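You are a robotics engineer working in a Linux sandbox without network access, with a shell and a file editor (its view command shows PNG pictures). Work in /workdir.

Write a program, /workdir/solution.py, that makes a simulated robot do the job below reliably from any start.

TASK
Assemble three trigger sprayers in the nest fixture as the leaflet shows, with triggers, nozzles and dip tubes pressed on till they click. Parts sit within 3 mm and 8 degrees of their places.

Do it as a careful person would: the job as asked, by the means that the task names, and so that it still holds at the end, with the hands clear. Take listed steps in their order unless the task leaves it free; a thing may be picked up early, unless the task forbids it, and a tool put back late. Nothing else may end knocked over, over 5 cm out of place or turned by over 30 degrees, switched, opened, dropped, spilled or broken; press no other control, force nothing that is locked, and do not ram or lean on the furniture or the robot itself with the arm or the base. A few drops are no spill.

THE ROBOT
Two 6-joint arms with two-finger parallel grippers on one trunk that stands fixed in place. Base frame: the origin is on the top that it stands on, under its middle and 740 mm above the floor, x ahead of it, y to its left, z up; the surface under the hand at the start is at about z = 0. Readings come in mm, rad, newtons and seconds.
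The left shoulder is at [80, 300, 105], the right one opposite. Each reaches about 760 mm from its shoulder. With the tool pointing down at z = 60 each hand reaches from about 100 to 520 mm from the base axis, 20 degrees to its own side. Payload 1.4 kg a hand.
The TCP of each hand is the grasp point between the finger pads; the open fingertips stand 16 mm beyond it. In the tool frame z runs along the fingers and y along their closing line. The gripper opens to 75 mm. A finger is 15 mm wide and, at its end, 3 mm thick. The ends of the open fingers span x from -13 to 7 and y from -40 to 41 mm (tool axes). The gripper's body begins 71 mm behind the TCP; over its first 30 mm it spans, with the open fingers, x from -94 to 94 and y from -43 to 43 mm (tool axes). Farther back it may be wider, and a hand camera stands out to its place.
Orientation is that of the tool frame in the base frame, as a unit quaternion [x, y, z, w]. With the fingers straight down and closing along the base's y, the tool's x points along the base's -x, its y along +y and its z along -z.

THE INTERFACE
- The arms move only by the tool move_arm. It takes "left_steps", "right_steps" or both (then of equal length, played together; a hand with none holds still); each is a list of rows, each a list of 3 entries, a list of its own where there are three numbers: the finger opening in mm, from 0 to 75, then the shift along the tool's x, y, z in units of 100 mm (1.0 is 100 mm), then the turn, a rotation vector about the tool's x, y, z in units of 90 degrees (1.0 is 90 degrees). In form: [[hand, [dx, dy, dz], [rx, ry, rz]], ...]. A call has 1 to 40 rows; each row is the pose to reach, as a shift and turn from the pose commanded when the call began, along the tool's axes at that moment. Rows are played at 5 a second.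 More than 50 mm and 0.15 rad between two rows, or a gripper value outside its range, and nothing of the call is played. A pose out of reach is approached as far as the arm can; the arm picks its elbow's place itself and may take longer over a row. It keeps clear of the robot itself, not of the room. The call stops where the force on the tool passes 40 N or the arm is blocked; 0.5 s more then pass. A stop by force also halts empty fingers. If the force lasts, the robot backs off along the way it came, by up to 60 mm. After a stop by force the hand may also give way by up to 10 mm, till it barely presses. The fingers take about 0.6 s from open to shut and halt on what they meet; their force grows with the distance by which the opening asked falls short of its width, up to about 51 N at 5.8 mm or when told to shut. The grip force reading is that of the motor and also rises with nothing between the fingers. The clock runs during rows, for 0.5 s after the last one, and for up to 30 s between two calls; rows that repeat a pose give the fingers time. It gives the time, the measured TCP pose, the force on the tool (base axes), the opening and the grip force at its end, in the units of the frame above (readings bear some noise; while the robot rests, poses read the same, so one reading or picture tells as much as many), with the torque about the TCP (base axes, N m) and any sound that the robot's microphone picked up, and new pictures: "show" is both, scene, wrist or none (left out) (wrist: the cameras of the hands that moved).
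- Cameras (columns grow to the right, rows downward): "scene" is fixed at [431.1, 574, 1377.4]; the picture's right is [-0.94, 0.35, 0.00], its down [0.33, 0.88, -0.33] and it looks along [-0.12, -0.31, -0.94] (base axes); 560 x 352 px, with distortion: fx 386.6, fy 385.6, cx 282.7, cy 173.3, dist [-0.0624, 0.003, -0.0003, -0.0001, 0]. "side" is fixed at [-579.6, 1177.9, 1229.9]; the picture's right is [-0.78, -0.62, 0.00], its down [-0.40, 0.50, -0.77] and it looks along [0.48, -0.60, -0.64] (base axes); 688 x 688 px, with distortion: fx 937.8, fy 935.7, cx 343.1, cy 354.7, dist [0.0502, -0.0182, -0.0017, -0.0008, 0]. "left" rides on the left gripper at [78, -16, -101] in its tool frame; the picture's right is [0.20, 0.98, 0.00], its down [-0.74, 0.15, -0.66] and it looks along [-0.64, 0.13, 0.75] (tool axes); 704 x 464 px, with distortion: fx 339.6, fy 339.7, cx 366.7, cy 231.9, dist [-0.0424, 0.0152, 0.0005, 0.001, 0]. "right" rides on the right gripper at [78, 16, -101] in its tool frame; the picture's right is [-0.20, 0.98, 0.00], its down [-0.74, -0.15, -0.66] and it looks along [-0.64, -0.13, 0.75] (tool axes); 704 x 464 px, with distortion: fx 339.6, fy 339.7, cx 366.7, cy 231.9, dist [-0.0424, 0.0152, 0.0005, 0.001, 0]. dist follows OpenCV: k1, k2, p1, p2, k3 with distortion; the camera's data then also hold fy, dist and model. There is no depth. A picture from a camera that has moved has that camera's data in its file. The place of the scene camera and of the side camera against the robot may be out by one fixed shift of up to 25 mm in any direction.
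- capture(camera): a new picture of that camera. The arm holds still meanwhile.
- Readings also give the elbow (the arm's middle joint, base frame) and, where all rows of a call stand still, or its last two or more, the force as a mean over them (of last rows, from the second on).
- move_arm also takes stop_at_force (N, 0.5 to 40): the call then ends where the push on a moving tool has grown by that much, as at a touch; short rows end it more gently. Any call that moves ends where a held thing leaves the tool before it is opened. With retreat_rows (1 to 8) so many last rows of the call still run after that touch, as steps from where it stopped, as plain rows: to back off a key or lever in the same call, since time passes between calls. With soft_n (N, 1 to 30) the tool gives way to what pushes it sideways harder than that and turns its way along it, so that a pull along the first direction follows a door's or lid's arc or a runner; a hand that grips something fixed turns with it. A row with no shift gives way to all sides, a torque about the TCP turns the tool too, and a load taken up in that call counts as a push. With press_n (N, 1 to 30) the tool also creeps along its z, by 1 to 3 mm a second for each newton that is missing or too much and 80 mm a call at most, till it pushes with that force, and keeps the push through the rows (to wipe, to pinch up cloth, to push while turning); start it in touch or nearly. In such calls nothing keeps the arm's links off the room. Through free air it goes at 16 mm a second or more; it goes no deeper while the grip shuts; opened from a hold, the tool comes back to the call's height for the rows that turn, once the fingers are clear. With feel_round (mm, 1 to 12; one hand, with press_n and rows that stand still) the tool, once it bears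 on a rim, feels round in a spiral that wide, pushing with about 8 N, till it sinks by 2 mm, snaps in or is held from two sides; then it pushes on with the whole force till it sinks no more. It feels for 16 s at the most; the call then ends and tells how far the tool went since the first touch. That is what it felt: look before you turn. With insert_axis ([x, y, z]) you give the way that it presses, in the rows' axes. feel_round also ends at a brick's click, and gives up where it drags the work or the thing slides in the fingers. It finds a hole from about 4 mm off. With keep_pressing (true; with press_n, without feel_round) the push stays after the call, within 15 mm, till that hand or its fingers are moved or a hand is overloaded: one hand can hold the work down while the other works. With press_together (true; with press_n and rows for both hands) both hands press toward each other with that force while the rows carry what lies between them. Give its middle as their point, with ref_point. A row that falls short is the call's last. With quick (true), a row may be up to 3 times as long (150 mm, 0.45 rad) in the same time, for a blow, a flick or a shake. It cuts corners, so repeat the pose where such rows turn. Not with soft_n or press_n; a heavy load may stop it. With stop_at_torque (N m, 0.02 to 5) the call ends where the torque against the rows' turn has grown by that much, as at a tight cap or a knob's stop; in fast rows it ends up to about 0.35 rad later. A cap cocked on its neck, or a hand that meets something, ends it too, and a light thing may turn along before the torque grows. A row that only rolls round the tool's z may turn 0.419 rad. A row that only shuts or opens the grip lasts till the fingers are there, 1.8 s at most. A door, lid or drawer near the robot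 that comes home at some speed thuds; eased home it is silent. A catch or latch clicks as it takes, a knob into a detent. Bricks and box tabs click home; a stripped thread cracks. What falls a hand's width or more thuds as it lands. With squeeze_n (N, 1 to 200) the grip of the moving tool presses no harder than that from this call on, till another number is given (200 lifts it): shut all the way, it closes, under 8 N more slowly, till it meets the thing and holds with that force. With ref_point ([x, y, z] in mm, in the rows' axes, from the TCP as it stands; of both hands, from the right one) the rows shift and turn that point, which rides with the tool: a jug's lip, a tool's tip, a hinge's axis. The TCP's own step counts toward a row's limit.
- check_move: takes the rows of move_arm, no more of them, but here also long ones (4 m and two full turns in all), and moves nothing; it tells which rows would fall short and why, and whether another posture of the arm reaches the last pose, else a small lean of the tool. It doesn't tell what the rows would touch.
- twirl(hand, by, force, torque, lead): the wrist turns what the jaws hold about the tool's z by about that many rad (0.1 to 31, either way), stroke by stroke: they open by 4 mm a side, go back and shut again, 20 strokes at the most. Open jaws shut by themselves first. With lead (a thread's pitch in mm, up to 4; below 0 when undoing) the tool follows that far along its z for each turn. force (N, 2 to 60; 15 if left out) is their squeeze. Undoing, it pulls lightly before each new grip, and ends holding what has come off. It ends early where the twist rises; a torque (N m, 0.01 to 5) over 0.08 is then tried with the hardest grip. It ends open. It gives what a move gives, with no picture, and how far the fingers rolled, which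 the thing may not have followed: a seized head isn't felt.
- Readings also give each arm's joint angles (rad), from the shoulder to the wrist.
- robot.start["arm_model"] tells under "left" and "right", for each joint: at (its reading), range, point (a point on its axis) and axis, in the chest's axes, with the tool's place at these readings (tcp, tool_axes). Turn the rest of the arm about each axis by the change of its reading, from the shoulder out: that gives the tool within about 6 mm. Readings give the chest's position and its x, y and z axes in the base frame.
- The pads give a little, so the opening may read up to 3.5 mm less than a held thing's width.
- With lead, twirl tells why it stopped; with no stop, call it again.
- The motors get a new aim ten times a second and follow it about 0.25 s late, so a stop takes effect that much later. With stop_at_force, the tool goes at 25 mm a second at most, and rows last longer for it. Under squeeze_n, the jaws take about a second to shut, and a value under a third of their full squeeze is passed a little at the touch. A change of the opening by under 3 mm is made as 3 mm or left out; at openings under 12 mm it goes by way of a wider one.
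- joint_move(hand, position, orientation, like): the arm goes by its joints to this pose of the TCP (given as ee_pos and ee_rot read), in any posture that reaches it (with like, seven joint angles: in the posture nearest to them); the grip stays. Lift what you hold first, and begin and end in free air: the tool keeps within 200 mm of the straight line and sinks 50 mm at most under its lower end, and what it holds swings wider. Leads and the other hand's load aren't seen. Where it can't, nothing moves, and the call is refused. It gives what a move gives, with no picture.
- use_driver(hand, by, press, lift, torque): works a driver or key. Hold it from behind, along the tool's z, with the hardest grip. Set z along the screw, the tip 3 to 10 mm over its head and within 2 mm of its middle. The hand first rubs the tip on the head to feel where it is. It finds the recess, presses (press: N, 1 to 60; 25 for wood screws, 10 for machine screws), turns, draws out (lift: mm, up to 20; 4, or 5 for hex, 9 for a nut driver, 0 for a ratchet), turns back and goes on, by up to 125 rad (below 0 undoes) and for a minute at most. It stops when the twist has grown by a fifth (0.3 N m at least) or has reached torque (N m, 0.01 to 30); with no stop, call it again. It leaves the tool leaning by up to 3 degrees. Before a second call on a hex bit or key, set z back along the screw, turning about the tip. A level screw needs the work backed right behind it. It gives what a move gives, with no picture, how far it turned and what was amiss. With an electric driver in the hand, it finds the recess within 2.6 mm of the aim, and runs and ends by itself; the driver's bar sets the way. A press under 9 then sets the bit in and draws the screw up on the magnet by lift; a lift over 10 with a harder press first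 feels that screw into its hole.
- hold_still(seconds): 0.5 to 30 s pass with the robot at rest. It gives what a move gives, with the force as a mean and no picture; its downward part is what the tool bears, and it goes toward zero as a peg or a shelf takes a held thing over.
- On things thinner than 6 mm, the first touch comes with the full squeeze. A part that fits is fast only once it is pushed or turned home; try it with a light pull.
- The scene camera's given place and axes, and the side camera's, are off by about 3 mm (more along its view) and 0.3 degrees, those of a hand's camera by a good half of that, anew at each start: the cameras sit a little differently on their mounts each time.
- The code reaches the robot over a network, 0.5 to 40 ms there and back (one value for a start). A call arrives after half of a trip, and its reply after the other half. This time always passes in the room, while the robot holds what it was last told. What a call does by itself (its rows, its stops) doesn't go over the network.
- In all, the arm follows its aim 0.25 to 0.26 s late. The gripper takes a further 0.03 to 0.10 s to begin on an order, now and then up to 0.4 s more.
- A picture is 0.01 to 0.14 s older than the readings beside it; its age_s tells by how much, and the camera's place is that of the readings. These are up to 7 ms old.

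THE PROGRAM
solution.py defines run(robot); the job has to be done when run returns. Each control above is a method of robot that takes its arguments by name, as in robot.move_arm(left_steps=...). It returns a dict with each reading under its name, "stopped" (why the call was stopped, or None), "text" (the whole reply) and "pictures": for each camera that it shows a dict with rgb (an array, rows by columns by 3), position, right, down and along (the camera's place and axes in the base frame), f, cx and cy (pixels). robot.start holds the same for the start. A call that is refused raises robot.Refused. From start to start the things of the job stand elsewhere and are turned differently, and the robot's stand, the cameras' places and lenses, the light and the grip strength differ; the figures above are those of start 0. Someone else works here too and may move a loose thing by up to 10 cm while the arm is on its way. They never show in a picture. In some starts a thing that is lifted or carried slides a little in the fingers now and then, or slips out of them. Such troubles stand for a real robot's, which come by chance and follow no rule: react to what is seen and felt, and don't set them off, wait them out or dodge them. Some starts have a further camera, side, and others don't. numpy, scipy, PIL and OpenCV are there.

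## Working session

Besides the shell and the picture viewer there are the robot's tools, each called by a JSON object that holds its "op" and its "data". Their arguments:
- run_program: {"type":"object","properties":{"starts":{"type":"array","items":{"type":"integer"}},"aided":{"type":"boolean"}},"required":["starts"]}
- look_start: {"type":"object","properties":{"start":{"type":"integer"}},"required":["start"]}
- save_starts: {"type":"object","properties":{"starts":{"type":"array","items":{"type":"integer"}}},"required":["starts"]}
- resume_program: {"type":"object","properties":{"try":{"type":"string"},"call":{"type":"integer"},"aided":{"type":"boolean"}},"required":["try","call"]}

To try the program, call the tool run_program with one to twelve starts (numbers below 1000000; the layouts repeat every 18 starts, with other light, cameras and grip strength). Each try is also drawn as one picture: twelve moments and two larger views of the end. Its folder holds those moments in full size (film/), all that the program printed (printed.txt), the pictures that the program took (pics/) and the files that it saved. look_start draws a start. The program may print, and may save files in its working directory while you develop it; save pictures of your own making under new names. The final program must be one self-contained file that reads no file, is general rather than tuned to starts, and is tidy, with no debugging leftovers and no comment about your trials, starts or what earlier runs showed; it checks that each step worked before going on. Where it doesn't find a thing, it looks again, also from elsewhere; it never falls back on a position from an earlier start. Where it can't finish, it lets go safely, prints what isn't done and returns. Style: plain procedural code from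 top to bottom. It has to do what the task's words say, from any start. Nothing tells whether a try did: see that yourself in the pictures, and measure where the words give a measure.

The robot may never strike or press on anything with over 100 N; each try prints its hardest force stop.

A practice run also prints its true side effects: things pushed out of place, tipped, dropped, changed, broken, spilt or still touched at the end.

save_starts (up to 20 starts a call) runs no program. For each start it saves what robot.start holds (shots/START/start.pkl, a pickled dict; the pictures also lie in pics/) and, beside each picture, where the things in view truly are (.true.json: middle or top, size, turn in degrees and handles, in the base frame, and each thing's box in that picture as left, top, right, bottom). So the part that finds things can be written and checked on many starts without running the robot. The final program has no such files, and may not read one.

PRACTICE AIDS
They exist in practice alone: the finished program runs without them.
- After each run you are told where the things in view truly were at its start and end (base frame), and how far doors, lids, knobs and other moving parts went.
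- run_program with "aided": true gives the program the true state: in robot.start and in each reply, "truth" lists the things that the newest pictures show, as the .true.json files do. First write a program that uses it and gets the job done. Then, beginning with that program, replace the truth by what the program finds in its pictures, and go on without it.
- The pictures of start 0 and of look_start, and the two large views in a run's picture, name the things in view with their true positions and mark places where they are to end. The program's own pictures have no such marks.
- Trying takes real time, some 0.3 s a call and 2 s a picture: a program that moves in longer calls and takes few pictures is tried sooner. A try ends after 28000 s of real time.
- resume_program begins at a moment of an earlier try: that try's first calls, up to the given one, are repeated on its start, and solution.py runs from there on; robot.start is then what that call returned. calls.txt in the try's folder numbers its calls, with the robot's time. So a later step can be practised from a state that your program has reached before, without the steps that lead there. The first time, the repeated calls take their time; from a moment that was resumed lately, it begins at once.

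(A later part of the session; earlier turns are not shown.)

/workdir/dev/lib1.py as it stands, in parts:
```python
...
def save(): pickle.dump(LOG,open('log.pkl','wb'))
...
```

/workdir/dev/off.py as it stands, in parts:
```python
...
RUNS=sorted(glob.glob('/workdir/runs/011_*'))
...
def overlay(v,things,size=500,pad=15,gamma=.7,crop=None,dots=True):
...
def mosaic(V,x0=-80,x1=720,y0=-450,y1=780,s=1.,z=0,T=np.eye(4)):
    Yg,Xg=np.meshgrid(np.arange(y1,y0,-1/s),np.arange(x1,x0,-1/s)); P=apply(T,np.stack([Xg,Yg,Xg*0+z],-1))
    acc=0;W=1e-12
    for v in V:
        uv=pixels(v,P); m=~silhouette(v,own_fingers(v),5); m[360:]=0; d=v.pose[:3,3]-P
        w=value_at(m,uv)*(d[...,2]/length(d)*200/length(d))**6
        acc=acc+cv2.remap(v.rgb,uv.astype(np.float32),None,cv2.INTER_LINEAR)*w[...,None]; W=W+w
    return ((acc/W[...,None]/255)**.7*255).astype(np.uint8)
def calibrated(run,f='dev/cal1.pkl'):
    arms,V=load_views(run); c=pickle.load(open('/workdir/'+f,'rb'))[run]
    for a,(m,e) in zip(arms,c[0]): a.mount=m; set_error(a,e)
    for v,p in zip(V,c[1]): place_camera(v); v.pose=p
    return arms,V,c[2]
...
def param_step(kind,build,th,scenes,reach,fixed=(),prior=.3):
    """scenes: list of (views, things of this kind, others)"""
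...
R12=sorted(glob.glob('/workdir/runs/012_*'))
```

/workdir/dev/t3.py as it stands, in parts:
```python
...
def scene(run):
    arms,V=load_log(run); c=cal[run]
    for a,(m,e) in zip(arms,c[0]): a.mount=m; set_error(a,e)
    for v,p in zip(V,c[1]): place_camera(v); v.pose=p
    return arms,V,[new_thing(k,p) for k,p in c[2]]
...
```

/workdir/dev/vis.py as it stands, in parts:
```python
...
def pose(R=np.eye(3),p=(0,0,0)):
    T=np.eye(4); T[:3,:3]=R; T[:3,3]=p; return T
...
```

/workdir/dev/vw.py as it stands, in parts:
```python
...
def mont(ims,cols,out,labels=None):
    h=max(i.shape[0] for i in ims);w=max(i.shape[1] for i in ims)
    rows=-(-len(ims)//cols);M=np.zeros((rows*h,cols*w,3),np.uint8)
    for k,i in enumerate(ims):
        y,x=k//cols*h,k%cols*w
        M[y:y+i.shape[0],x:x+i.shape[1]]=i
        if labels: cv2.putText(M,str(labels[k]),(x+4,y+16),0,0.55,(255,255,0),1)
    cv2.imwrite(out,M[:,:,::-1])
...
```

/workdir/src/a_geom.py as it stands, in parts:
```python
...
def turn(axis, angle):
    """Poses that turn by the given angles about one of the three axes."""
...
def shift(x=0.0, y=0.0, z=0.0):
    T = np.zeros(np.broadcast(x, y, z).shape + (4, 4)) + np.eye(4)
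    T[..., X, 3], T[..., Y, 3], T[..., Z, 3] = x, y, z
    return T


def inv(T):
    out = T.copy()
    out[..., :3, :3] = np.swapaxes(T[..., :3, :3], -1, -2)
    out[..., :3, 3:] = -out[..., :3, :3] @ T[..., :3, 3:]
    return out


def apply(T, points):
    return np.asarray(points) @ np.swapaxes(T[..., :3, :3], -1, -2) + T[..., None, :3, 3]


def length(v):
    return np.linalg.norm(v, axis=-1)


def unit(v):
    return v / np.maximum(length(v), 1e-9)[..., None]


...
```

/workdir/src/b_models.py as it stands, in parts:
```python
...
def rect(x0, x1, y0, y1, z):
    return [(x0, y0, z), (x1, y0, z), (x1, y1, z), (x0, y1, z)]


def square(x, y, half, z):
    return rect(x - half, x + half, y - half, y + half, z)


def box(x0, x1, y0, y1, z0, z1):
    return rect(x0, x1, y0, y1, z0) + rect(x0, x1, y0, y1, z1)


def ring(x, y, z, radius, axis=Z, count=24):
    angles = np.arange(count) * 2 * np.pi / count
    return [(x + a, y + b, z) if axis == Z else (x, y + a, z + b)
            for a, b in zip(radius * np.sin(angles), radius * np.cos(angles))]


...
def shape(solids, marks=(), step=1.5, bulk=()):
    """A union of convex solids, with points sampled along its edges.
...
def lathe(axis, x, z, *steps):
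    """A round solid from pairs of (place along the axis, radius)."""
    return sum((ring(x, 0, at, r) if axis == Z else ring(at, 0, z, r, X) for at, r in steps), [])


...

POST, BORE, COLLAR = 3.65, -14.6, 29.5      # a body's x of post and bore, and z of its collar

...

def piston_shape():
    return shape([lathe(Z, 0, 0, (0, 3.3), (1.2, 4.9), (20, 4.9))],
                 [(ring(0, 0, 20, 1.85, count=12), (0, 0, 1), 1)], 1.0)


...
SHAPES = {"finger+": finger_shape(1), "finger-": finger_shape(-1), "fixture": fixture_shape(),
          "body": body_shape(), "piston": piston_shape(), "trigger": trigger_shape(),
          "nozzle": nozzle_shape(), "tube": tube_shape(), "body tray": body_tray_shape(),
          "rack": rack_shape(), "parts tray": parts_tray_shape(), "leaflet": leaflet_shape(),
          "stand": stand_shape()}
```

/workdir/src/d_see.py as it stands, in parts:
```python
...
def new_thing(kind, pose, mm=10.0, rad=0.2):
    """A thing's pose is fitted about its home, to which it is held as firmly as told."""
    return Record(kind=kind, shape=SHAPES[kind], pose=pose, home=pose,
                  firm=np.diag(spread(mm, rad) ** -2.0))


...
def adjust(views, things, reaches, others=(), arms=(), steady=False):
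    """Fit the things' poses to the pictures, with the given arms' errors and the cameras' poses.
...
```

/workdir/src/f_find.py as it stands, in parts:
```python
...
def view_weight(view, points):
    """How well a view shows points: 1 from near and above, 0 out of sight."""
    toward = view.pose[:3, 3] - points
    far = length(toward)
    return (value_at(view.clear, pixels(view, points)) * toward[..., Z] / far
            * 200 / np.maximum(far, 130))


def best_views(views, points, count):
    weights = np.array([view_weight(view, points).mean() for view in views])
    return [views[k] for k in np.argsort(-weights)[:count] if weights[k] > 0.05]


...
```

```bash
cd /workdir && rm -f view/*.png && export OMP_NUM_THREADS=1 && cat > dev/t4.py <<'E'
__name__='x'
exec(open('dev/t3.py').read())
arms,V,F=scene(R12[int(sys.argv[1])])
from PIL import Image
Image.fromarray(mosaic(V)).save('view/a.png')
E
time python3 dev/t4.py 0; cat dev/mparts.py | head -40; cat dev/vw.py
```

```text
from pfit import *
def body(w,L,Lf,Lb,cz,cx,cxf,cy,h,sx0,tx0,tx1,tw,th,px,pw,ph,pch,pcw,sr,sh,sr2,H,dr,bx,br,bh,bi,nw,ca,cb,cr0,c0,c1,cr,cc,hr):
    S=[rect(-Lb+cxf,L-cx,-w+cy,w-cy,0)+rect(-Lb,L,-w,w,cz)+rect(-Lf,L,-w,w,h),
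       rect(sx0,L,-w,w,h)+rect(tx0,tx1,-tw,tw,th),
       box(px-pw,px+pw,-pw,pw,th,ph)+rect(px-pcw,px+pcw,-pcw,pcw,pch),
       ring(px,0,pch,sr)+ring(px,0,sh,sr)+ring(px,0,H,sr2),
       ring(bx,0,h,br)+ring(bx,0,bh,br),
       ring(c1,0,cc,nw,'x')+ring(-Lf,0,cc,nw,'x'),
       ring(c0,0,cc,cr0,'x')+ring(ca,0,cc,cr,'x')+ring(cb,0,cc,cr,'x')+ring(c1,0,cc,cr0,'x')]
    return S,[(ring(px,0,H,dr,n=8),(0,0,1),1),(ring(bx,0,bh,bi),(0,0,1),1),(ring(c0,0,cc,hr,'x'),(-1,0,0),1)]
def trigger(w,l,h,hw,bw,t1,t2,t3,t4,u0,u1,u2,u3,u4,xt,xu):
    xs=np.linspace(-l,xt,5); xv=np.linspace(-l,xu,5); t=[h,t1,t2,t3,t4]; u=[u0,u1,u2,u3,u4]
    S=[box(-l,l,-w,w,0,h)]+[[(x[j],y,z[j]) for j in(i,i+1) for y in(-bw,bw) for x,z in((xs,t),(xv,u))] for i in range(4)]
    return S,[(rect(-hw,hw,-hw,hw,h),(0,0,1),0)]
def nozzle(w,h,tw,H,r):
    return [box(-w,w,-w,w,0,h)+rect(-tw,tw,-tw,tw,H)],[(ring(0,0,H,r),(0,0,1),-1)]
def piston(r,r0,z0,z1,r1,H,d):
    return [ring(0,0,0,r0)+ring(0,0,z0,r)+ring(0,0,z1,r)+ring(0,0,H,r1)],[(ring(0,0,H,d,n=12),(0,0,1),1)]
def tube(r,L,hr,h0,h1,hc,hr2,sr,s1,sr2):
    X=lambda x,r:ring(x,0,0,r,'x')
    return [X(-L,r)+X(h0,r),X(h0,hr2)+X(h0+hc,hr)+X(h1,hr),X(h1,sr)+X(s1,sr)+X(0,sr2)],[]
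TH=dict(body=dict(w=14,L=21,Lf=19.5,Lb=19.5,cz=5.5,cx=3,cxf=3,cy=2.4,h=32.2,sx0=-5.4,tx0=-5.1,tx1=17.3,tw=11.5,th=46.5,px=3.8,pw=5,ph=57.7,pch=59.3,pcw=3.5,sr=3.6,sh=67.7,sr2=2.5,H=69.8,dr=1,bx=-14.3,br=7.2,bh=48.6,bi=5.15,nw=7,ca=-40.8,cb=-25.8,cr0=14.7,c0=-42,c1=-24.8,cr=15.5,cc=29.3,hr=3.7),
 trigger=dict(w=8.3,l=8.3,h=12.3,hw=5.2,bw=8.3,t1=11.8,t2=13.6,t3=17.7,t4=25.2,u0=8.4,u1=8.7,u2=10.4,u3=14.6,u4=21.5,xt=-37.7,xu=-37.7),
 nozzle=dict(w=8.5,h=13,tw=7,H=16,r=2.8),piston=dict(r=4.8,r0=3.5,z0=1.5,z1=19,r1=4,H=20,d=2),
 tube=dict(r=1.8,L=108,hr=5.9,h0=-21.7,h1=-7,hc=2,hr2=4.3,sr=3.,s1=-1.5,sr2=1.8))
BUILD=dict(body=body,trigger=trigger,nozzle=nozzle,piston=piston,tube=tube)
MID=dict(body=[-10.5,0,35],trigger=[-14.7,0,13],nozzle=[0,0,8],piston=[0,0,10],tube=[-54.5,0,0])
def kind(t): return t['name'].split()[-1]
def poses(t):
    k=kind(t); a=np.radians(t['tilt']); Y=rz(np.radians(t['yaw']+90))
    if k=='tube': Rs=[np.eye(3)]
    elif t['tilt']==90: Rs=[rz(j*np.pi/2)@Y@rx(s*a) for s in(1,-1) for j in range(4)]
    elif t['tilt']>90: Rs=[Y@ry(a),rz(np.pi)@Y@ry(a)]
    else: Rs=[Y@ry(-a)]
    return [pose(R,t['centre']-R@MID[k]) for R in Rs]
def colour(p,k):
    a=cv2.GaussianBlur(p['rgb'],(0,0),1).astype(float); r,g,b=a.transpose(2,0,1)
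    if k in('trigger','nozzle'): return (b>1.6*g+10)
    return (r>0.8*b)&(r>115)
def silhouette(p,sh,M):
import sys,pickle,numpy as np,cv2
def load(run): return pickle.load(open(f'runs/{run}/log.pkl','rb'))
def pic(r): return list(r['pictures'].values())[0]
def mont(ims,cols,out,labels=None):
    h=max(i.shape[0] for i in ims);w=max(i.shape[1] for i in ims)
    rows=-(-len(ims)//cols);M=np.zeros((rows*h,cols*w,3),np.uint8)
    for k,i in enumerate(ims):
        y,x=k//cols*h,k%cols*w
        M[y:y+i.shape[0],x:x+i.shape[1]]=i
        if labels: cv2.putText(M,str(labels[k]),(x+4,y+16),0,0.55,(255,255,0),1)
    cv2.imwrite(out,M[:,:,::-1])
if __name__=='__main__':
    L=load(sys.argv[1]); idx=eval(sys.argv[2])
    mont([np.ascontiguousarray(pic(L[i])['rgb'][::-1,::-1]) for i in idx],int(sys.argv[3]),sys.argv[4] if len(sys.argv)>4 else 'view/a.png',list(idx))
real	0m7.151s
user	0m6.263s
sys	0m0.552s
```

View /workdir/view/a.png

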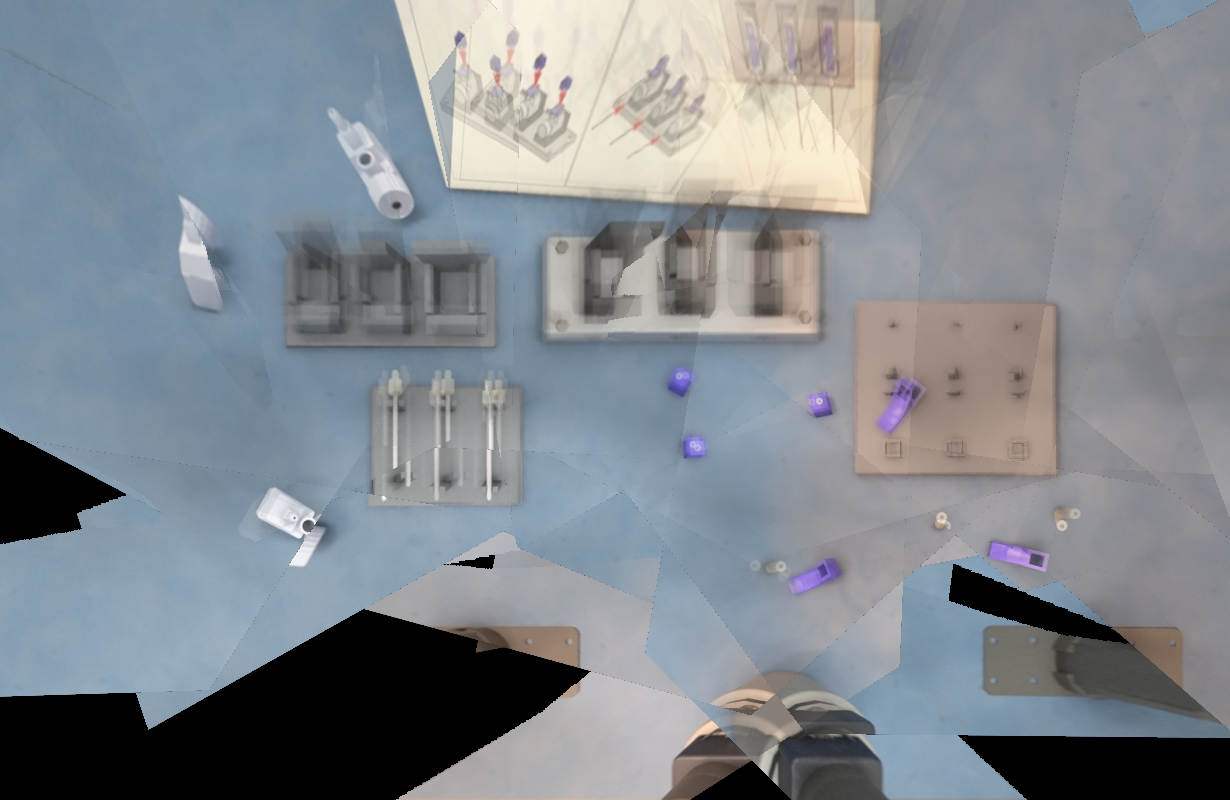

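```bash
cd /workdir && rm -f view/*.png && export OMP_NUM_THREADS=1 && cat > dev/t5.py <<'E'
exec(open('dev/off.py').read())
NM={'btray':'body tray','ptray':'parts tray'}
def build(b0,b1,bw,cz,f0,f1,L,w,h,s0,t0,t1,tw,th,px,pw,ph,pc,pcw,sr,sh,H,sr2,bx,br,bh,bi,nw,nz0,nz1,c0,c1,cr,cc,hr):
    solids = [rect(b0, b1, -bw, bw, 0) + rect(f0, L, -w, w, cz) + rect(f1, L, -w, w, h),
              rect(s0, L, -w, w, h) + rect(t0, t1, -tw, tw, th),
              square(px, 0, pw, th) + square(px, 0, pw, ph) + square(px, 0, pcw, pc),
              lathe(Z, px, 0, (pc, sr), (sh, sr), (H, sr2)),
              lathe(Z, bx, 0, (h, br), (bh, br)),
              box(c1,f1,-nw,nw,nz0,nz1),
              lathe(X, 0, cc, (c0, cr-.9), (c0+.8, cr), (c1, cr))]
    return shape(solids, [(ring(bx, 0, bh, bi), (0, 0, 1), 1),(ring(c0, 0, cc, hr, X), (-1, 0, 0), 1)])
th=dict(b0=-14.7,b1=17.4,bw=11.6,cz=5.3,f0=-18.6,f1=-18.6,L=21,w=13.94,h=33.8,s0=-6.4,t0=-5.3,t1=17.25,tw=11.6,th=47,px=3.65,pw=5.06,ph=58.3,pc=59.9,pcw=3.56,sr=3.67,sh=68.3,H=70.5,sr2=2.56,bx=-14.6,br=7.27,bh=49.1,bi=5.16,nw=5.5,nz0=23,nz1=35,c0=-42,c1=-25.5,cr=15.7,cc=29.5,hr=3.64)
SHAPES['body']=build(**th)
scenes=[]
for run in RUNS:
    arms,V,T=calibrated(run,'dev/cal3.pkl'); T=[new_thing(NM.get(k,k),p,2,.05) for k,p in T]
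    B=[t for t in T if t.kind=='body']; VV={id(v):v for t in B for v in best_views(V,apply(t.pose,t.shape.corners),5)}
    VV=list(VV.values())
    for v in VV: v.home=v.pose; v.firm=v.firm*4
    scenes.append((VV,B,[t for t in T if t.kind!='body']))
for r in (3.5,3.5,3.5,3,3,2.5,2.5,2,2,2):
    for V,B,O in scenes: adjust(V,B,(r,),O)
    param_step('body',build,th,scenes,r)
print(th)
for V,B,O in scenes:
    for b in B: print('%.1f/%.1f'%(np.degrees(np.arccos(b.pose[2,2])),apply(b.pose,b.shape.corners)[:,2].min()),end=' ')
C=[]
for V,B,O in scenes:
  for p in B:
    for v in V:
        w=view_weight(v,apply(p.pose,p.shape.corners))
        d=(inv(p.pose)@v.pose)[:3,3]
        if w.min()>0: C.append((length(d)/(abs(unit(d)[1])+.1),overlay(v,[p],400,crop=[p],pad=6,dots=False,gamma=1.4),overlay(v,[p],400,crop=[p],pad=6,gamma=1.4)))
C.sort(key=lambda c:c[0]); mont([c[1] for c in C[:4]]+[c[2] for c in C[:4]]+[c[2] for c in C[4:8]],4,'view/a.png')
E
time python3 dev/t5.py
```

```text
{'b0': -9.528, 'b1': 16.805, 'bw': 11.381, 'cz': 6.02, 'f0': -17.559, 'f1': -18.197, 'L': 20.915, 'w': 13.618, 'h': 33.414, 's0': -6.184, 't0': -5.137, 't1': 17.149, 'tw': 11.556, 'th': 46.402, 'px': 3.644, 'pw': 4.956, 'ph': 57.807, 'pc': 59.342, 'pcw': 3.549, 'sr': 3.595, 'sh': 67.816, 'H': 69.753, 'sr2': 2.551, 'bx': -14.406, 'br': 7.219, 'bh': 48.697, 'bi': 5.019, 'nw': 5.59, 'nz0': 21.251, 'nz1': 34.676, 'c0': -41.497, 'c1': -25.292, 'cr': 15.506, 'cc': 29.583, 'hr': 3.732}
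0.2/0.6 0.4/0.4 0.2/0.4 0.2/0.4 0.7/-0.0 0.4/0.3 27.4/-0.6 0.2/0.5 0.1/0.4 0.2/0.5 0.1/0.4 27.4/-0.6 0.3/0.1 0.2/0.4 27.2/0.3 0.2/0.3 0.6/0.4 27.3/0.2 0.2/0.6 0.1/0.5 0.3/0.1 0.9/-0.1 0.1/0.5 0.1/0.4 
real	0m50.347s
user	0m46.198s
sys	0m2.394s
```

View /workdir/view/a.png

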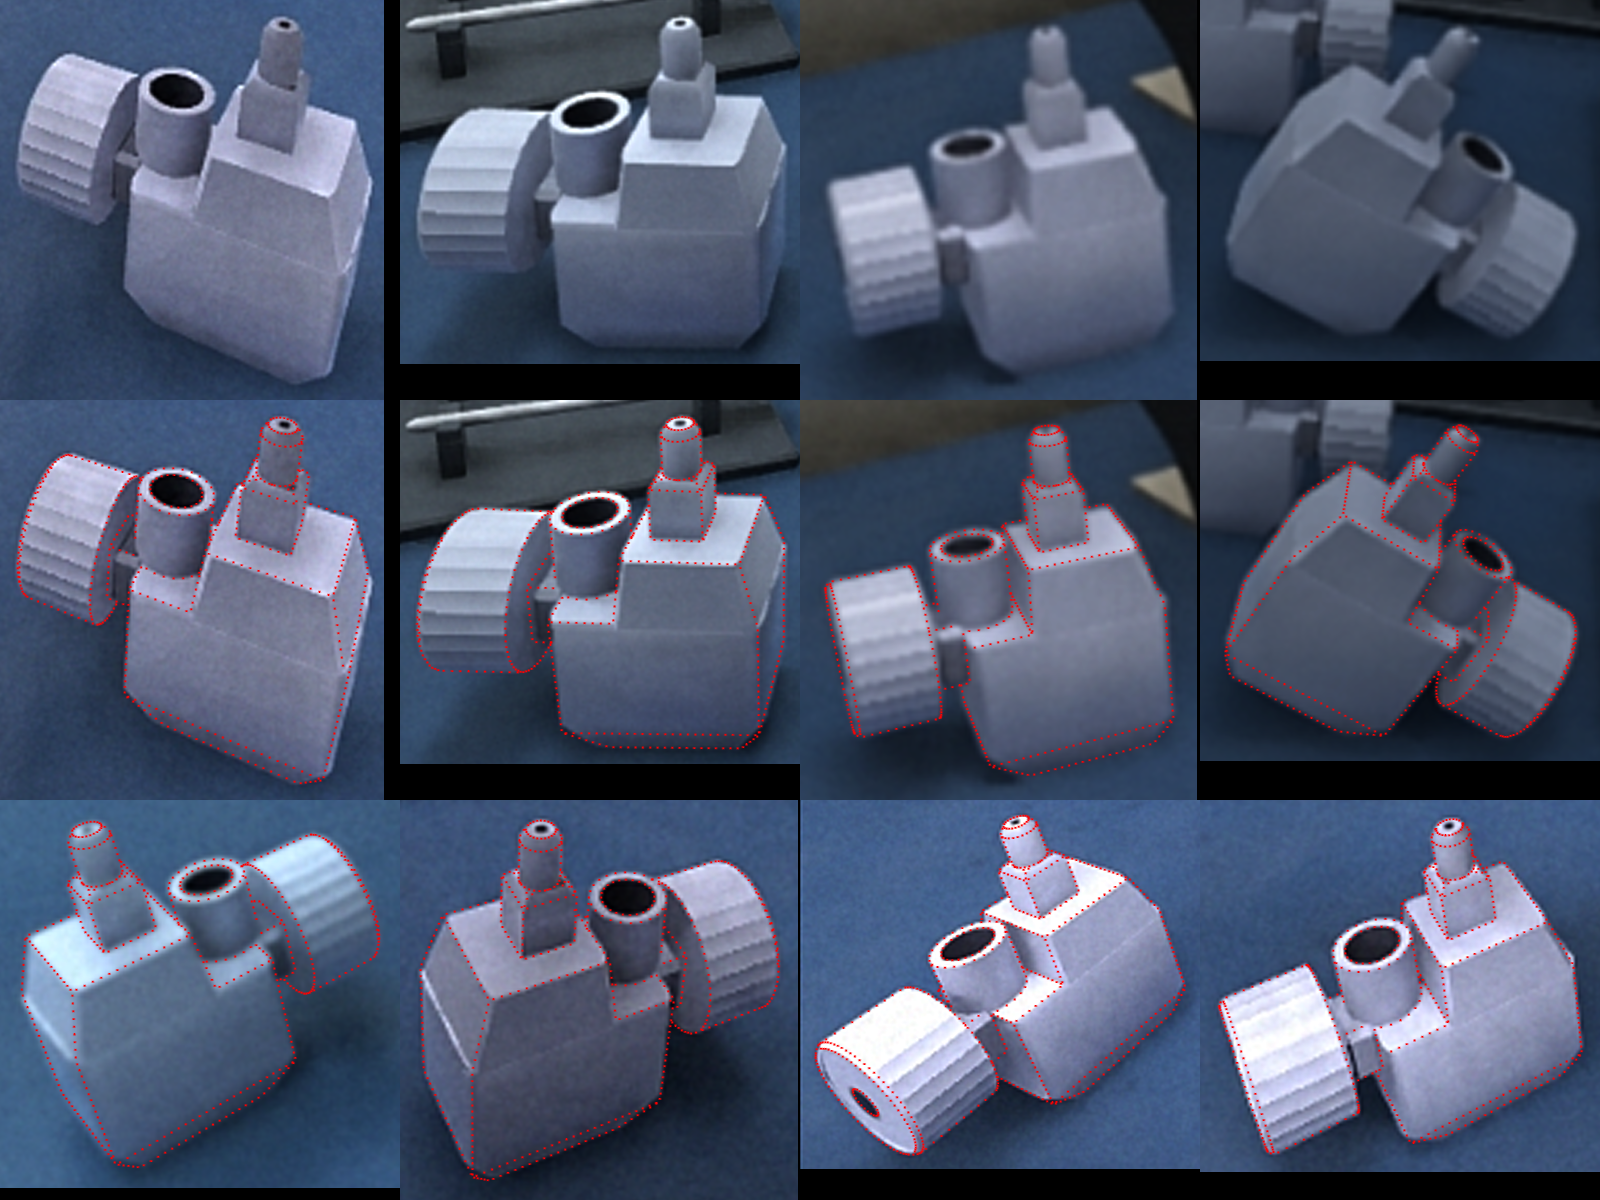

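```bash
cd /workdir && rm -f view/*.png && export OMP_NUM_THREADS=1 && python3 - <<'E'
s=open('dev/t5.py').read()
s=s.replace("rect(b0, b1, -bw, bw, 0) + rect(f0, L","rect(b0, b1, -w, w, 0) + rect(f1, L").replace("b0,b1,bw,cz,f0,f1","b0,b1,cz,f1").replace("b0=-14.7,b1=17.4,bw=11.6,cz=5.3,f0=-18.6,f1=-18.6","b0=-12.5,b1=16,cz=5.5,f1=-18.2").replace("(c0, cr-.9), (c0+.8, cr)","(c0, cr)").replace("nz0=23,nz1=35,c0=-42","nz0=22,nz1=35,c0=-41.5")
s=s.replace("    VV=list(VV.values())\n","""    VV=list(VV.values())
    for b in B:
        if b.pose[2,2]>.999: b.home=shift(*b.pose[:2,3])@turn(Z,np.arctan2(b.pose[1,0],b.pose[0,0])); b.firm=np.diag(np.array([2,2,.03,1e-3,1e-3,.05])**-2.)
""")
open('dev/t5.py','w').write(s)
E
time python3 dev/t5.py
```

```text
{'b0': -3.82, 'b1': 16.396, 'cz': 6.856, 'f1': -18.003, 'L': 20.916, 'w': 13.478, 'h': 33.667, 's0': -6.174, 't0': -5.229, 't1': 17.03, 'tw': 11.561, 'th': 46.844, 'px': 3.53, 'pw': 4.955, 'ph': 58.256, 'pc': 59.753, 'pcw': 3.553, 'sr': 3.588, 'sh': 68.296, 'H': 70.192, 'sr2': 2.55, 'bx': -14.507, 'br': 7.22, 'bh': 49.109, 'bi': 5.023, 'nw': 5.471, 'nz0': 21.597, 'nz1': 34.979, 'c0': -41.177, 'c1': -25.381, 'cr': 15.43, 'cc': 29.945, 'hr': 3.613}
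0.0/0.0 0.1/-0.0 0.0/-0.0 0.0/-0.0 0.0/-0.0 0.1/-0.0 27.4/-0.8 0.1/-0.0 0.1/-0.0 0.0/-0.0 0.0/0.0 27.5/-0.5 0.1/-0.0 0.0/-0.0 27.2/0.1 0.1/-0.0 0.0/-0.0 27.3/-0.0 0.0/-0.0 0.0/-0.0 0.0/-0.0 0.1/-0.0 0.1/-0.0 0.0/-0.0 
real	0m44.670s
user	0m41.231s
sys	0m2.295s
```

View /workdir/view/a.png

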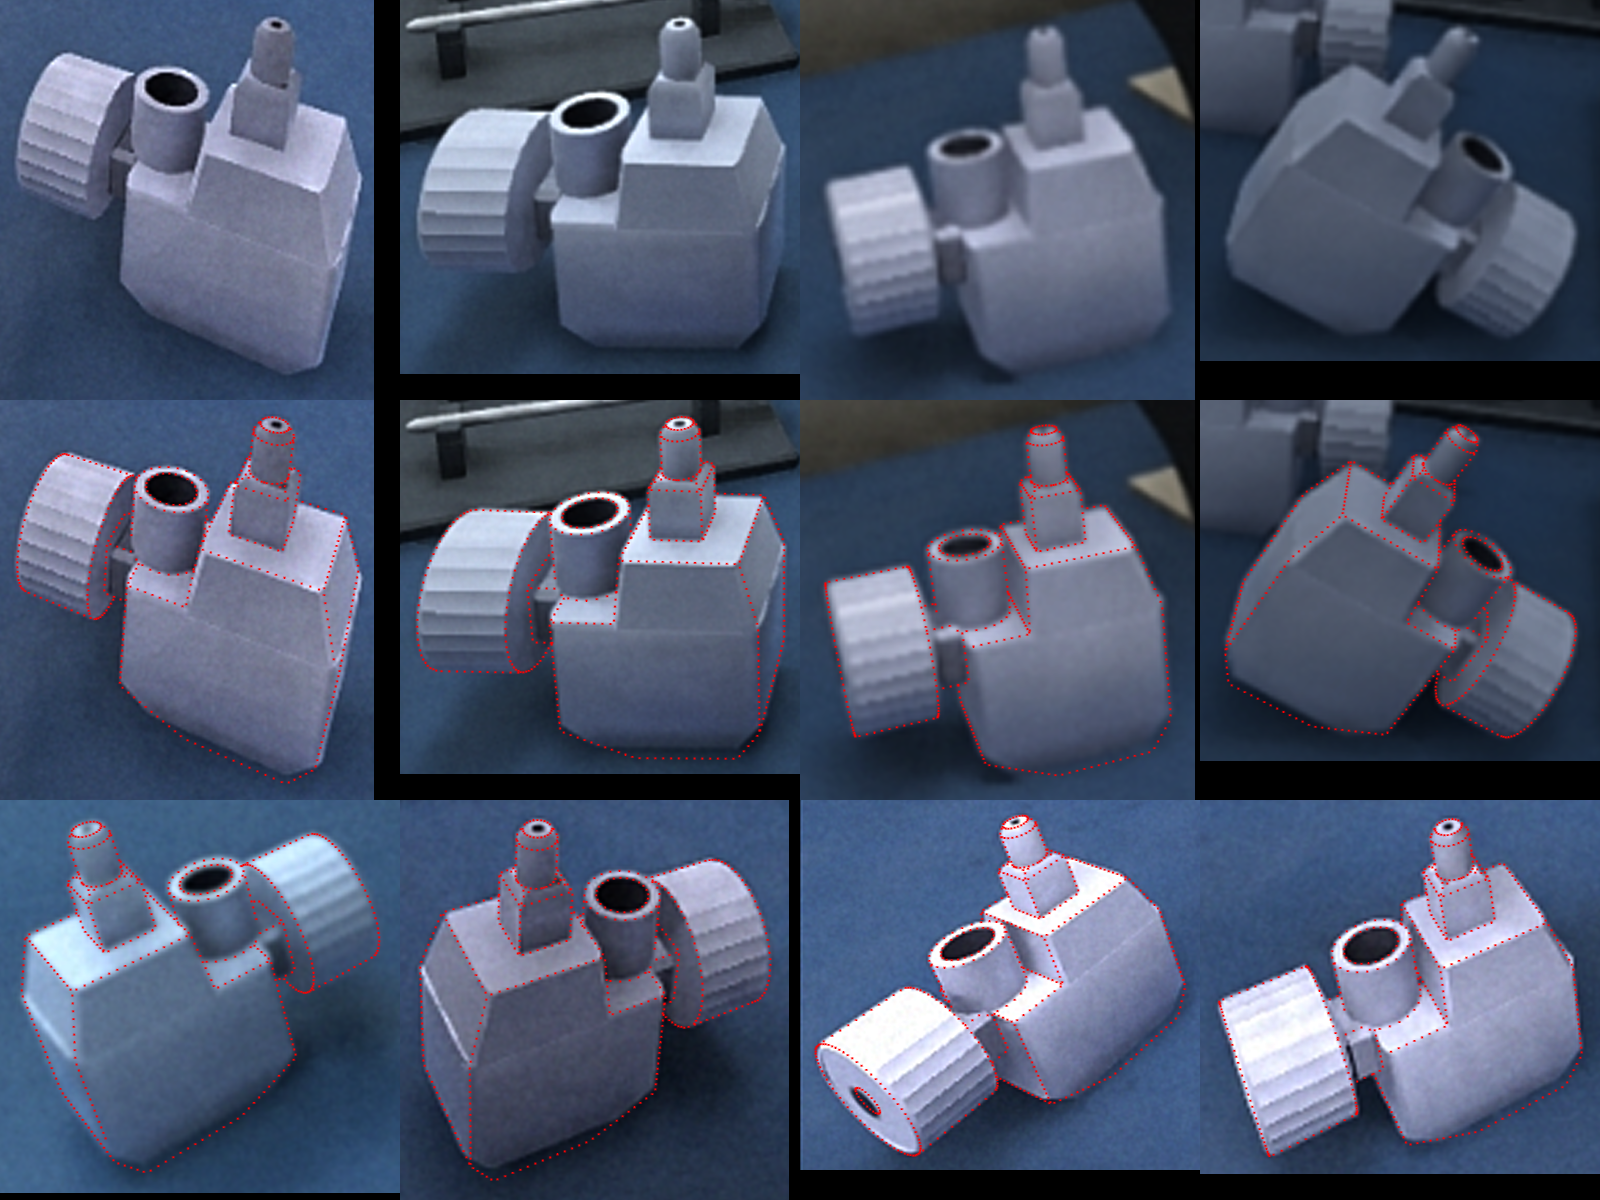

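```bash
cd /workdir && rm -f view/*.png && export OMP_NUM_THREADS=1 && python3 - <<'E'
s=open('dev/t5.py').read()
s=s.replace("rect(b0, b1, -w, w, 0) + rect(f1, L","rect(b0+1,b1-1,-w+3.5,w-3.5,0)+rect(b0, b1, -w, w, zc) + rect(f1, L").replace("b0,b1,cz,f1","zc,b0,b1,cz,f1").replace("b0=-12.5,b1=16,cz=5.5","zc=2.5,b0=-12,b1=16.5,cz=7.5")
s=s.replace("mont([c[1] for c in C[:4]]+[c[2] for c in C[:4]]+","mont([c[2] for c in C[:4]]+")
open('dev/t5.py','w').write(s)
E
time python3 dev/t5.py
```

```text
{'zc': 4.02, 'b0': -11.91, 'b1': 17.317, 'cz': 7.466, 'f1': -17.975, 'L': 20.958, 'w': 13.471, 'h': 33.704, 's0': -6.118, 't0': -5.189, 't1': 17.066, 'tw': 11.566, 'th': 46.898, 'px': 3.57, 'pw': 4.954, 'ph': 58.316, 'pc': 59.82, 'pcw': 3.561, 'sr': 3.591, 'sh': 68.32, 'H': 70.244, 'sr2': 2.553, 'bx': -14.46, 'br': 7.218, 'bh': 49.164, 'bi': 5.021, 'nw': 5.52, 'nz0': 21.762, 'nz1': 35.121, 'c0': -41.126, 'c1': -25.335, 'cr': 15.424, 'cc': 30.019, 'hr': 3.59}
0.0/0.0 0.1/-0.0 0.1/-0.0 0.0/-0.0 0.0/-0.0 0.1/-0.0 27.2/-0.5 0.0/-0.0 0.1/-0.0 0.0/-0.0 0.0/-0.0 27.5/-0.4 0.1/-0.0 0.0/-0.0 27.2/0.2 0.1/-0.0 0.0/-0.0 27.3/0.0 0.1/-0.0 0.1/-0.0 0.1/-0.0 0.1/-0.0 0.0/-0.0 0.0/-0.0 
real	0m42.500s
user	0m40.376s
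sys	0m1.883s
```

View /workdir/view/a.png

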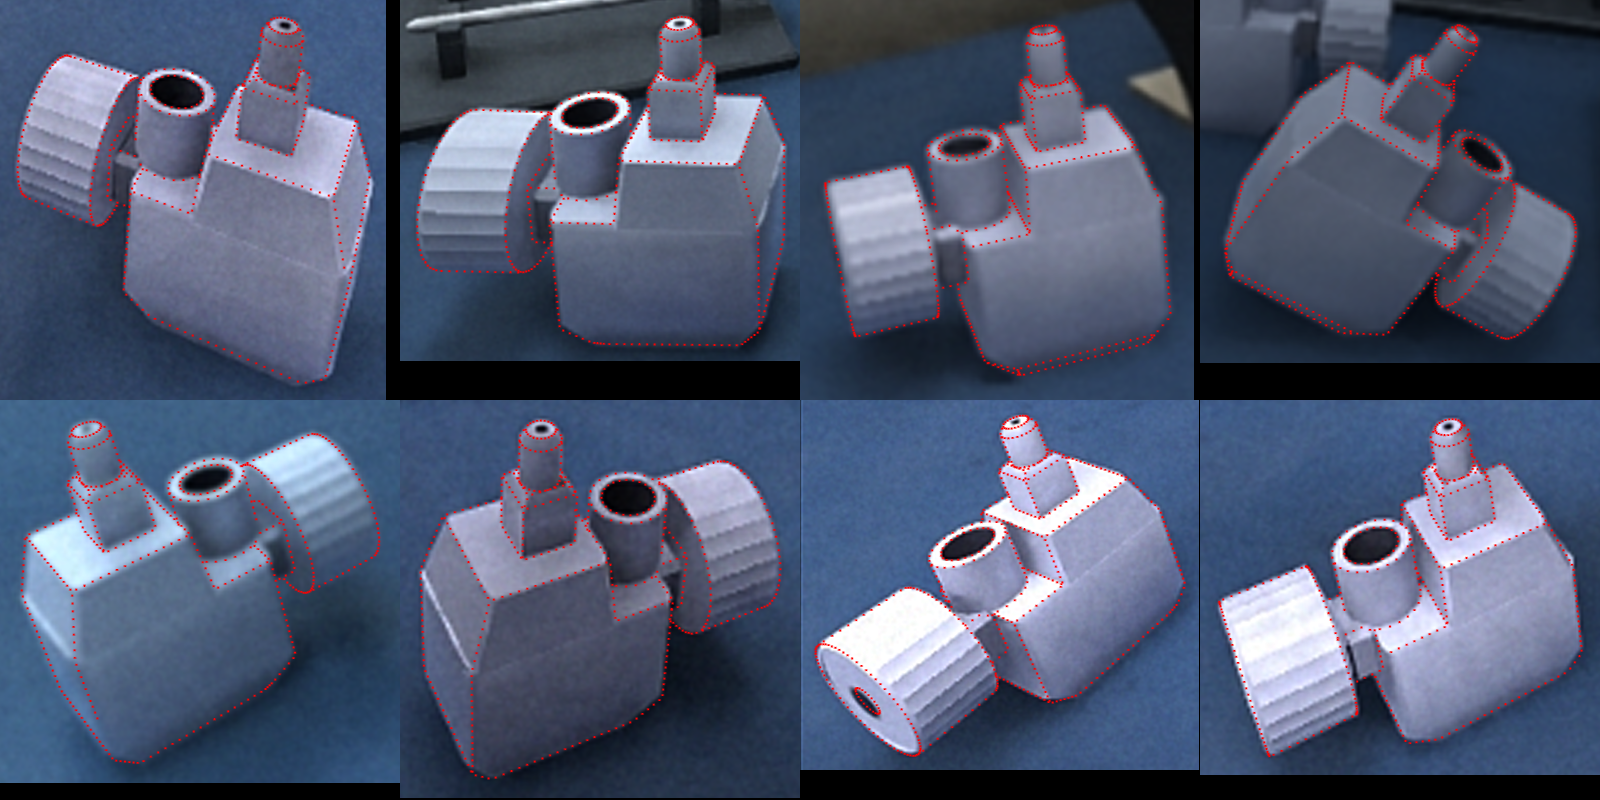

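```bash
cd /workdir && python3 - <<'E'
s=open('src/b_models.py').read()
a=s.index("POST, BORE, COLLAR ="); b=s.index("def piston_shape")
s=s[:a]+'''POST, BORE, COLLAR = 3.57, -14.46, 30.0     # a body's x of post and bore, and z of its collar


def body_shape():
    solids = [rect(-10.9, 16.3, -10, 10, 0) + rect(-11.9, 17.3, -13.5, 13.5, 4)
              + box(-18, 20.96, -13.5, 13.5, 7.5, 33.7),
              rect(-6.1, 20.96, -13.5, 13.5, 33.7) + rect(-5.2, 17.07, -11.57, 11.57, 46.9),
              square(POST, 0, 4.95, 46.9) + square(POST, 0, 4.95, 58.3)
              + square(POST, 0, 3.56, 59.8),
              lathe(Z, POST, 0, (59.8, 3.6), (68.3, 3.6), (70.25, 2.55)),
              lathe(Z, BORE, 0, (33.7, 7.22), (49.15, 7.22)),
              lathe(X, 0, COLLAR, (-41.9, 14.0), (-41.1, 15.42), (-25.35, 15.42))]
    return shape(solids, [(ring(BORE, 0, 49.15, 5.02), (0, 0, 1), 1),
                          (ring(-41.9, 0, COLLAR, 3.6, X), (-1, 0, 0), 1)],
                 bulk=[box(-25.35, -18, -5.5, 5.5, 23, 35)])


'''+s[b:]
open('src/b_models.py','w').write(s)
E
export OMP_NUM_THREADS=1; (python3 dev/t3.py "0,1,2,3,4" > /tmp/o1 &) ; python3 dev/t3.py "5,6,7,8,9" > /tmp/o2; sleep 20; cat /tmp/o1 /tmp/o2
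```

```text
/workdir/runs/012_start126
  body 0.69/3/1mm/1d 0.60/3/0mm/2d 0.66/2/2mm/0d 0.00/3/232mm 0.00/1/326mm 0.00/1/313mm 0.00/1/337mm 0.00/3/223mm 0.00/2/255mm t 0.6 10.2
  tube 0.43/3/6mm/0d 0.32/3/10mm/180d 0.51/3/8mm/180d 0.00/3/307mm 0.00/3/571mm 0.00/3/457mm 0.00/3/431mm 0.00/3/425mm 0.00/2/462mm 0.00/2/450mm 0.00/1/435mm 0.00/3/446mm t 0.8 9.6
  trigger 0.68/3/2mm/0d 0.79/3/2mm/1d 0.71/3/2mm/1d 0.18/3/226mm 0.22/3/76mm 0.80/3/1mm/1d 0.10/3/179mm 0.64/3/1mm/1d t 0.3 13.2
  nozzle 0.59/3/1mm/0d 0.74/3/3mm/180d 0.69/3/1mm/0d t 0.2 3.0
  piston 0.00/3/365mm 0.76/3/1mm/0d 0.73/3/2mm/0d 0.64/3/1mm/0d 0.00/3/288mm 0.22/3/347mm 0.00/3/814mm 0.00/3/354mm 0.00/3/337mm t 0.6 6.7
/workdir/runs/012_start127
  body 0.22/3/1mm/1d 0.61/3/1mm/1d 0.00/3/31mm 0.10/2/24mm 0.00/1/323mm 0.00/3/302mm 0.00/1/353mm 0.00/2/282mm 0.00/1/356mm 0.00/3/50mm t 0.8 10.7
  tube 0.00/3/117mm 0.41/3/4mm/1d 0.00/3/38mm 0.28/3/6mm/180d 0.00/3/137mm 0.00/3/99mm 0.10/3/443mm 0.00/2/111mm 0.00/3/535mm 0.00/3/81mm 0.00/3/319mm 0.00/2/129mm t 0.6 7.8
  trigger 0.71/3/1mm/1d 0.81/3/1mm/1d 0.75/3/3mm/0d 0.77/3/3mm/0d 0.71/3/2mm/1d 0.83/3/1mm/1d 0.00/3/172mm 0.00/3/107mm t 0.3 7.2
  nozzle 0.61/3/1mm/0d 0.69/3/1mm/0d 0.19/3/139mm t 0.3 3.6
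  piston 0.88/3/1mm/0d 0.00/3/420mm 0.00/3/503mm 0.00/3/525mm 0.00/3/372mm 0.00/3/322mm 0.00/3/543mm 0.00/3/491mm 0.00/3/513mm 0.81/3/1mm/0d 0.88/3/1mm/0d 0.00/3/529mm t 0.7 7.3
/workdir/runs/012_start129
  body 0.80/3/0mm/1d 0.78/2/0mm/0d 0.63/3/1mm/1d 0.02/1/3mm/8d 0.22/3/1mm/9d 0.00/3/518mm 0.00/3/498mm 0.00/2/539mm 0.00/2/427mm 0.16/3/188mm 0.00/2/479mm t 0.6 16.8
  tube 0.59/3/1mm/0d 0.61/3/6mm/180d 0.20/3/8mm/0d 0.13/3/509mm 0.00/3/140mm 0.00/3/453mm 0.69/3/1mm/0d t 0.6 7.2
  trigger 0.66/3/1mm/0d 0.70/3/3mm/1d 0.84/3/1mm/1d 0.70/3/1mm/0d 0.79/3/1mm/1d 0.00/3/85mm 0.79/3/1mm/1d 0.00/3/99mm 0.00/3/91mm t 0.3 8.3
  nozzle 0.73/3/0mm/1d 0.64/3/1mm/1d 0.56/3/0mm/1d t 0.3 3.7
  piston 0.97/3/0mm/0d 0.85/3/0mm/0d 0.80/3/0mm/3d 0.00/3/347mm 0.00/1/350mm 0.00/1/354mm 0.00/1/334mm 0.29/1/355mm 0.07/1/138mm t 0.7 5.2
/workdir/runs/012_start131
  body 0.00/3/837mm 0.00/3/800mm 0.00/3/841mm 0.00/3/834mm 0.00/3/826mm 0.00/3/812mm 0.00/3/827mm 0.00/3/772mm 0.00/3/803mm 0.00/2/832mm 0.00/3/796mm 0.00/3/860mm t 0.7 12.8
  tube 0.00/3/994mm 0.00/3/993mm 0.00/3/947mm 0.00/3/996mm 0.00/3/960mm 0.00/3/965mm 0.00/3/993mm 0.00/3/978mm 0.00/3/965mm 0.00/3/983mm 0.00/3/994mm 0.00/3/983mm t 0.8 5.8
  trigger 0.58/3/2mm/12d 0.84/3/1mm/1d 0.70/3/2mm/2d 0.85/3/1mm/1d 0.00/3/172mm 0.00/3/252mm 0.00/3/144mm 0.69/3/2mm/1d 0.66/3/1mm/1d t 0.2 10.7
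  nozzle 0.70/3/2mm/179d 0.31/3/2mm/88d 0.65/3/0mm/0d t 0.3 3.1
  piston 0.00/3/673mm 0.00/3/671mm 0.00/3/686mm 0.00/3/684mm 0.00/3/635mm 0.00/3/665mm 0.00/3/650mm 0.00/3/679mm 0.00/3/649mm 0.00/3/664mm 0.00/3/658mm 0.00/3/664mm t 0.7 4.8
/workdir/runs/012_start132
  body 0.00/3/775mm 0.00/3/776mm 0.00/3/778mm 0.00/3/776mm 0.00/3/782mm 0.00/2/778mm 0.00/3/799mm 0.00/3/807mm 0.00/3/791mm 0.84/3/1mm/0d 0.00/2/781mm 0.00/3/817mm t 0.8 12.9
  tube 0.00/3/900mm 0.00/3/899mm 0.00/3/899mm 0.00/3/899mm 0.00/3/900mm 0.00/3/899mm 0.00/3/902mm 0.00/3/916mm 0.00/3/901mm 0.00/3/900mm 0.85/3/1mm/0d 0.00/3/906mm t 0.7 5.9
  trigger 0.78/3/1mm/1d 0.76/3/1mm/1d 0.06/3/179mm 0.10/3/186mm 0.76/3/1mm/0d 0.21/3/72mm 0.85/3/1mm/0d 0.86/3/1mm/1d 0.85/3/1mm/1d 0.05/1/3mm/2d t 0.3 10.9
  nozzle 0.74/3/2mm/180d 0.72/3/2mm/179d 0.72/3/2mm/178d t 0.3 2.1
  piston 0.00/3/503mm 0.00/3/499mm 0.00/3/517mm 1.01/3/1mm/0d 0.00/3/278mm 0.00/3/495mm 0.00/3/513mm 0.00/3/510mm 0.00/3/492mm 0.04/3/330mm 0.95/3/0mm/0d 0.00/3/506mm t 0.8 7.0
/workdir/runs/012_start137
  body 0.00/3/630mm 0.00/3/636mm 0.00/3/626mm 0.00/2/643mm 0.00/3/623mm 0.78/3/0mm/0d 0.00/3/631mm 0.00/3/622mm 0.00/3/623mm 0.00/3/637mm 0.00/3/626mm 0.79/3/1mm/0d t 0.8 13.9
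  tube 0.00/3/903mm 0.00/3/905mm 0.00/3/902mm 0.00/3/908mm 0.00/3/900mm 0.00/3/97mm 0.51/3/7mm/0d 0.00/3/98mm 0.57/3/6mm/0d 0.00/3/906mm 0.00/3/909mm 0.00/3/916mm t 0.8 9.4
  trigger 0.23/3/3mm/13d 0.73/3/1mm/1d 0.86/3/1mm/1d 0.88/3/1mm/0d 0.27/3/248mm 0.04/3/82mm 0.88/3/1mm/0d 0.09/3/125mm 0.83/3/1mm/0d t 0.3 12.4
  nozzle 0.61/3/2mm/179d 0.70/3/1mm/0d 0.69/3/1mm/0d 0.11/3/233mm t 0.2 2.9
  piston 0.00/3/143mm 0.00/3/149mm 0.98/3/1mm/0d 0.00/3/495mm 0.03/3/301mm 0.00/3/164mm 0.00/3/511mm 0.00/3/519mm 0.00/3/503mm 0.00/3/496mm 0.00/3/532mm 0.00/3/479mm t 0.7 6.7
/workdir/runs/012_start138
  body 0.79/3/0mm/0d 0.52/3/1mm/0d 0.78/3/1mm/0d 0.70/1/1mm/0d 0.00/2/312mm 0.00/3/298mm 0.00/1/341mm 0.00/1/359mm 0.00/2/344mm 0.00/1/382mm 0.00/1/374mm t 0.7 12.3
  tube 0.85/3/2mm/0d 0.84/3/2mm/0d 0.55/3/5mm/0d 0.00/3/483mm 0.00/3/583mm 0.00/3/309mm 0.00/3/416mm 0.00/3/420mm 0.00/3/426mm 0.00/3/422mm 0.00/2/427mm 0.00/2/440mm t 0.9 7.8
  trigger 0.75/3/1mm/0d 0.79/3/1mm/0d 0.78/3/0mm/1d 0.79/3/1mm/1d 0.15/3/204mm 0.80/3/0mm/1d 0.00/3/148mm 0.06/3/97mm t 0.3 11.0
  nozzle 0.54/3/1mm/180d 0.65/3/2mm/178d 0.63/3/2mm/178d 0.17/3/93mm t 0.3 5.3
  piston 0.88/3/0mm/0d 0.83/3/1mm/0d 0.91/3/1mm/0d 0.00/3/817mm 0.00/3/821mm 0.00/3/819mm 0.00/3/819mm 0.00/3/820mm 0.00/3/834mm 0.00/2/841mm 0.00/3/823mm t 0.9 6.7
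/workdir/runs/012_start139
  body 0.85/3/1mm/0d 0.85/3/0mm/0d 0.75/2/1mm/1d 0.04/1/19mm/179d 0.24/3/4mm/12d 0.00/3/38mm 0.00/3/37mm 0.00/1/285mm 0.07/3/147mm t 0.6 12.7
  tube 0.84/3/1mm/0d 0.42/3/8mm/179d 0.54/3/5mm/0d 0.00/3/283mm 0.00/3/435mm 0.00/3/420mm 0.86/3/23mm t 0.7 7.7
  trigger 0.57/3/1mm/0d 0.57/3/1mm/0d 0.87/3/1mm/0d 0.71/3/1mm/1d 0.22/3/261mm 0.00/3/148mm 0.00/3/146mm t 0.3 14.9
  nozzle 0.64/3/0mm/0d 0.75/3/1mm/0d 0.77/3/0mm/0d t 0.3 2.1
  piston 0.03/3/325mm 0.96/3/0mm/0d 0.85/3/0mm/0d 0.83/3/0mm/0d 0.02/1/116mm 0.00/2/480mm 0.00/1/482mm 0.00/3/479mm 0.00/1/260mm 0.00/1/204mm t 0.8 5.4
/workdir/runs/012_start140
  body 0.80/3/1mm/0d 0.78/3/1mm/0d 0.72/3/2mm/0d 0.00/2/36mm 0.00/3/257mm 0.00/1/285mm 0.00/1/306mm 0.00/3/263mm 0.00/3/243mm 0.00/1/318mm t 0.7 8.6
  tube 0.35/3/4mm/179d 0.36/3/6mm/180d 0.56/3/7mm/180d 0.00/2/542mm 0.00/3/625mm 0.00/3/343mm 0.82/3/2mm/0d 0.82/3/1mm/0d 0.00/3/425mm 0.00/2/466mm t 0.7 9.6
  trigger 0.81/3/1mm/1d 0.82/3/1mm/0d 0.36/3/1mm/1d 0.87/3/1mm/0d 0.80/3/1mm/0d 0.03/3/74mm 0.88/3/1mm/1d 0.00/3/89mm 0.20/2/260mm t 0.3 13.3
  nozzle 0.70/3/0mm/1d 0.71/3/2mm/179d 0.72/2/2mm/180d 0.70/2/1mm/2d t 0.4 2.3
  piston 0.85/3/1mm/0d 0.60/3/3mm/1d 0.80/3/2mm/2d 0.02/2/316mm 0.00/1/275mm 0.00/3/548mm 0.00/3/846mm 0.00/2/861mm 0.00/3/847mm 0.00/3/847mm t 0.9 5.9
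/workdir/runs/012_start143
  body 0.69/3/2mm/1d 0.76/3/1mm/0d 0.80/3/1mm/0d 0.00/3/37mm 0.00/2/37mm 0.00/2/38mm 0.00/3/33mm t 0.7 10.0
  tube 0.83/3/1mm/0d 0.46/3/5mm/0d 0.54/3/6mm/0d 0.12/3/539mm 0.00/3/154mm t 0.7 6.6
  trigger 0.87/3/1mm/1d 0.00/3/224mm 0.85/3/1mm/1d 0.86/3/1mm/1d 0.09/3/139mm 0.87/3/1mm/1d 0.78/3/1mm/1d 0.00/3/161mm 0.79/3/1mm/3d t 0.2 7.8
  nozzle 0.56/3/1mm/178d 0.71/3/0mm/0d 0.69/3/0mm/0d 0.14/3/197mm t 0.4 4.3
  piston 0.90/3/1mm/0d 0.91/3/0mm/0d 0.10/1/238mm 0.00/1/385mm 0.12/1/394mm 0.38/1/416mm 0.62/1/3mm/180d 0.41/1/404mm t 0.7 4.0
```

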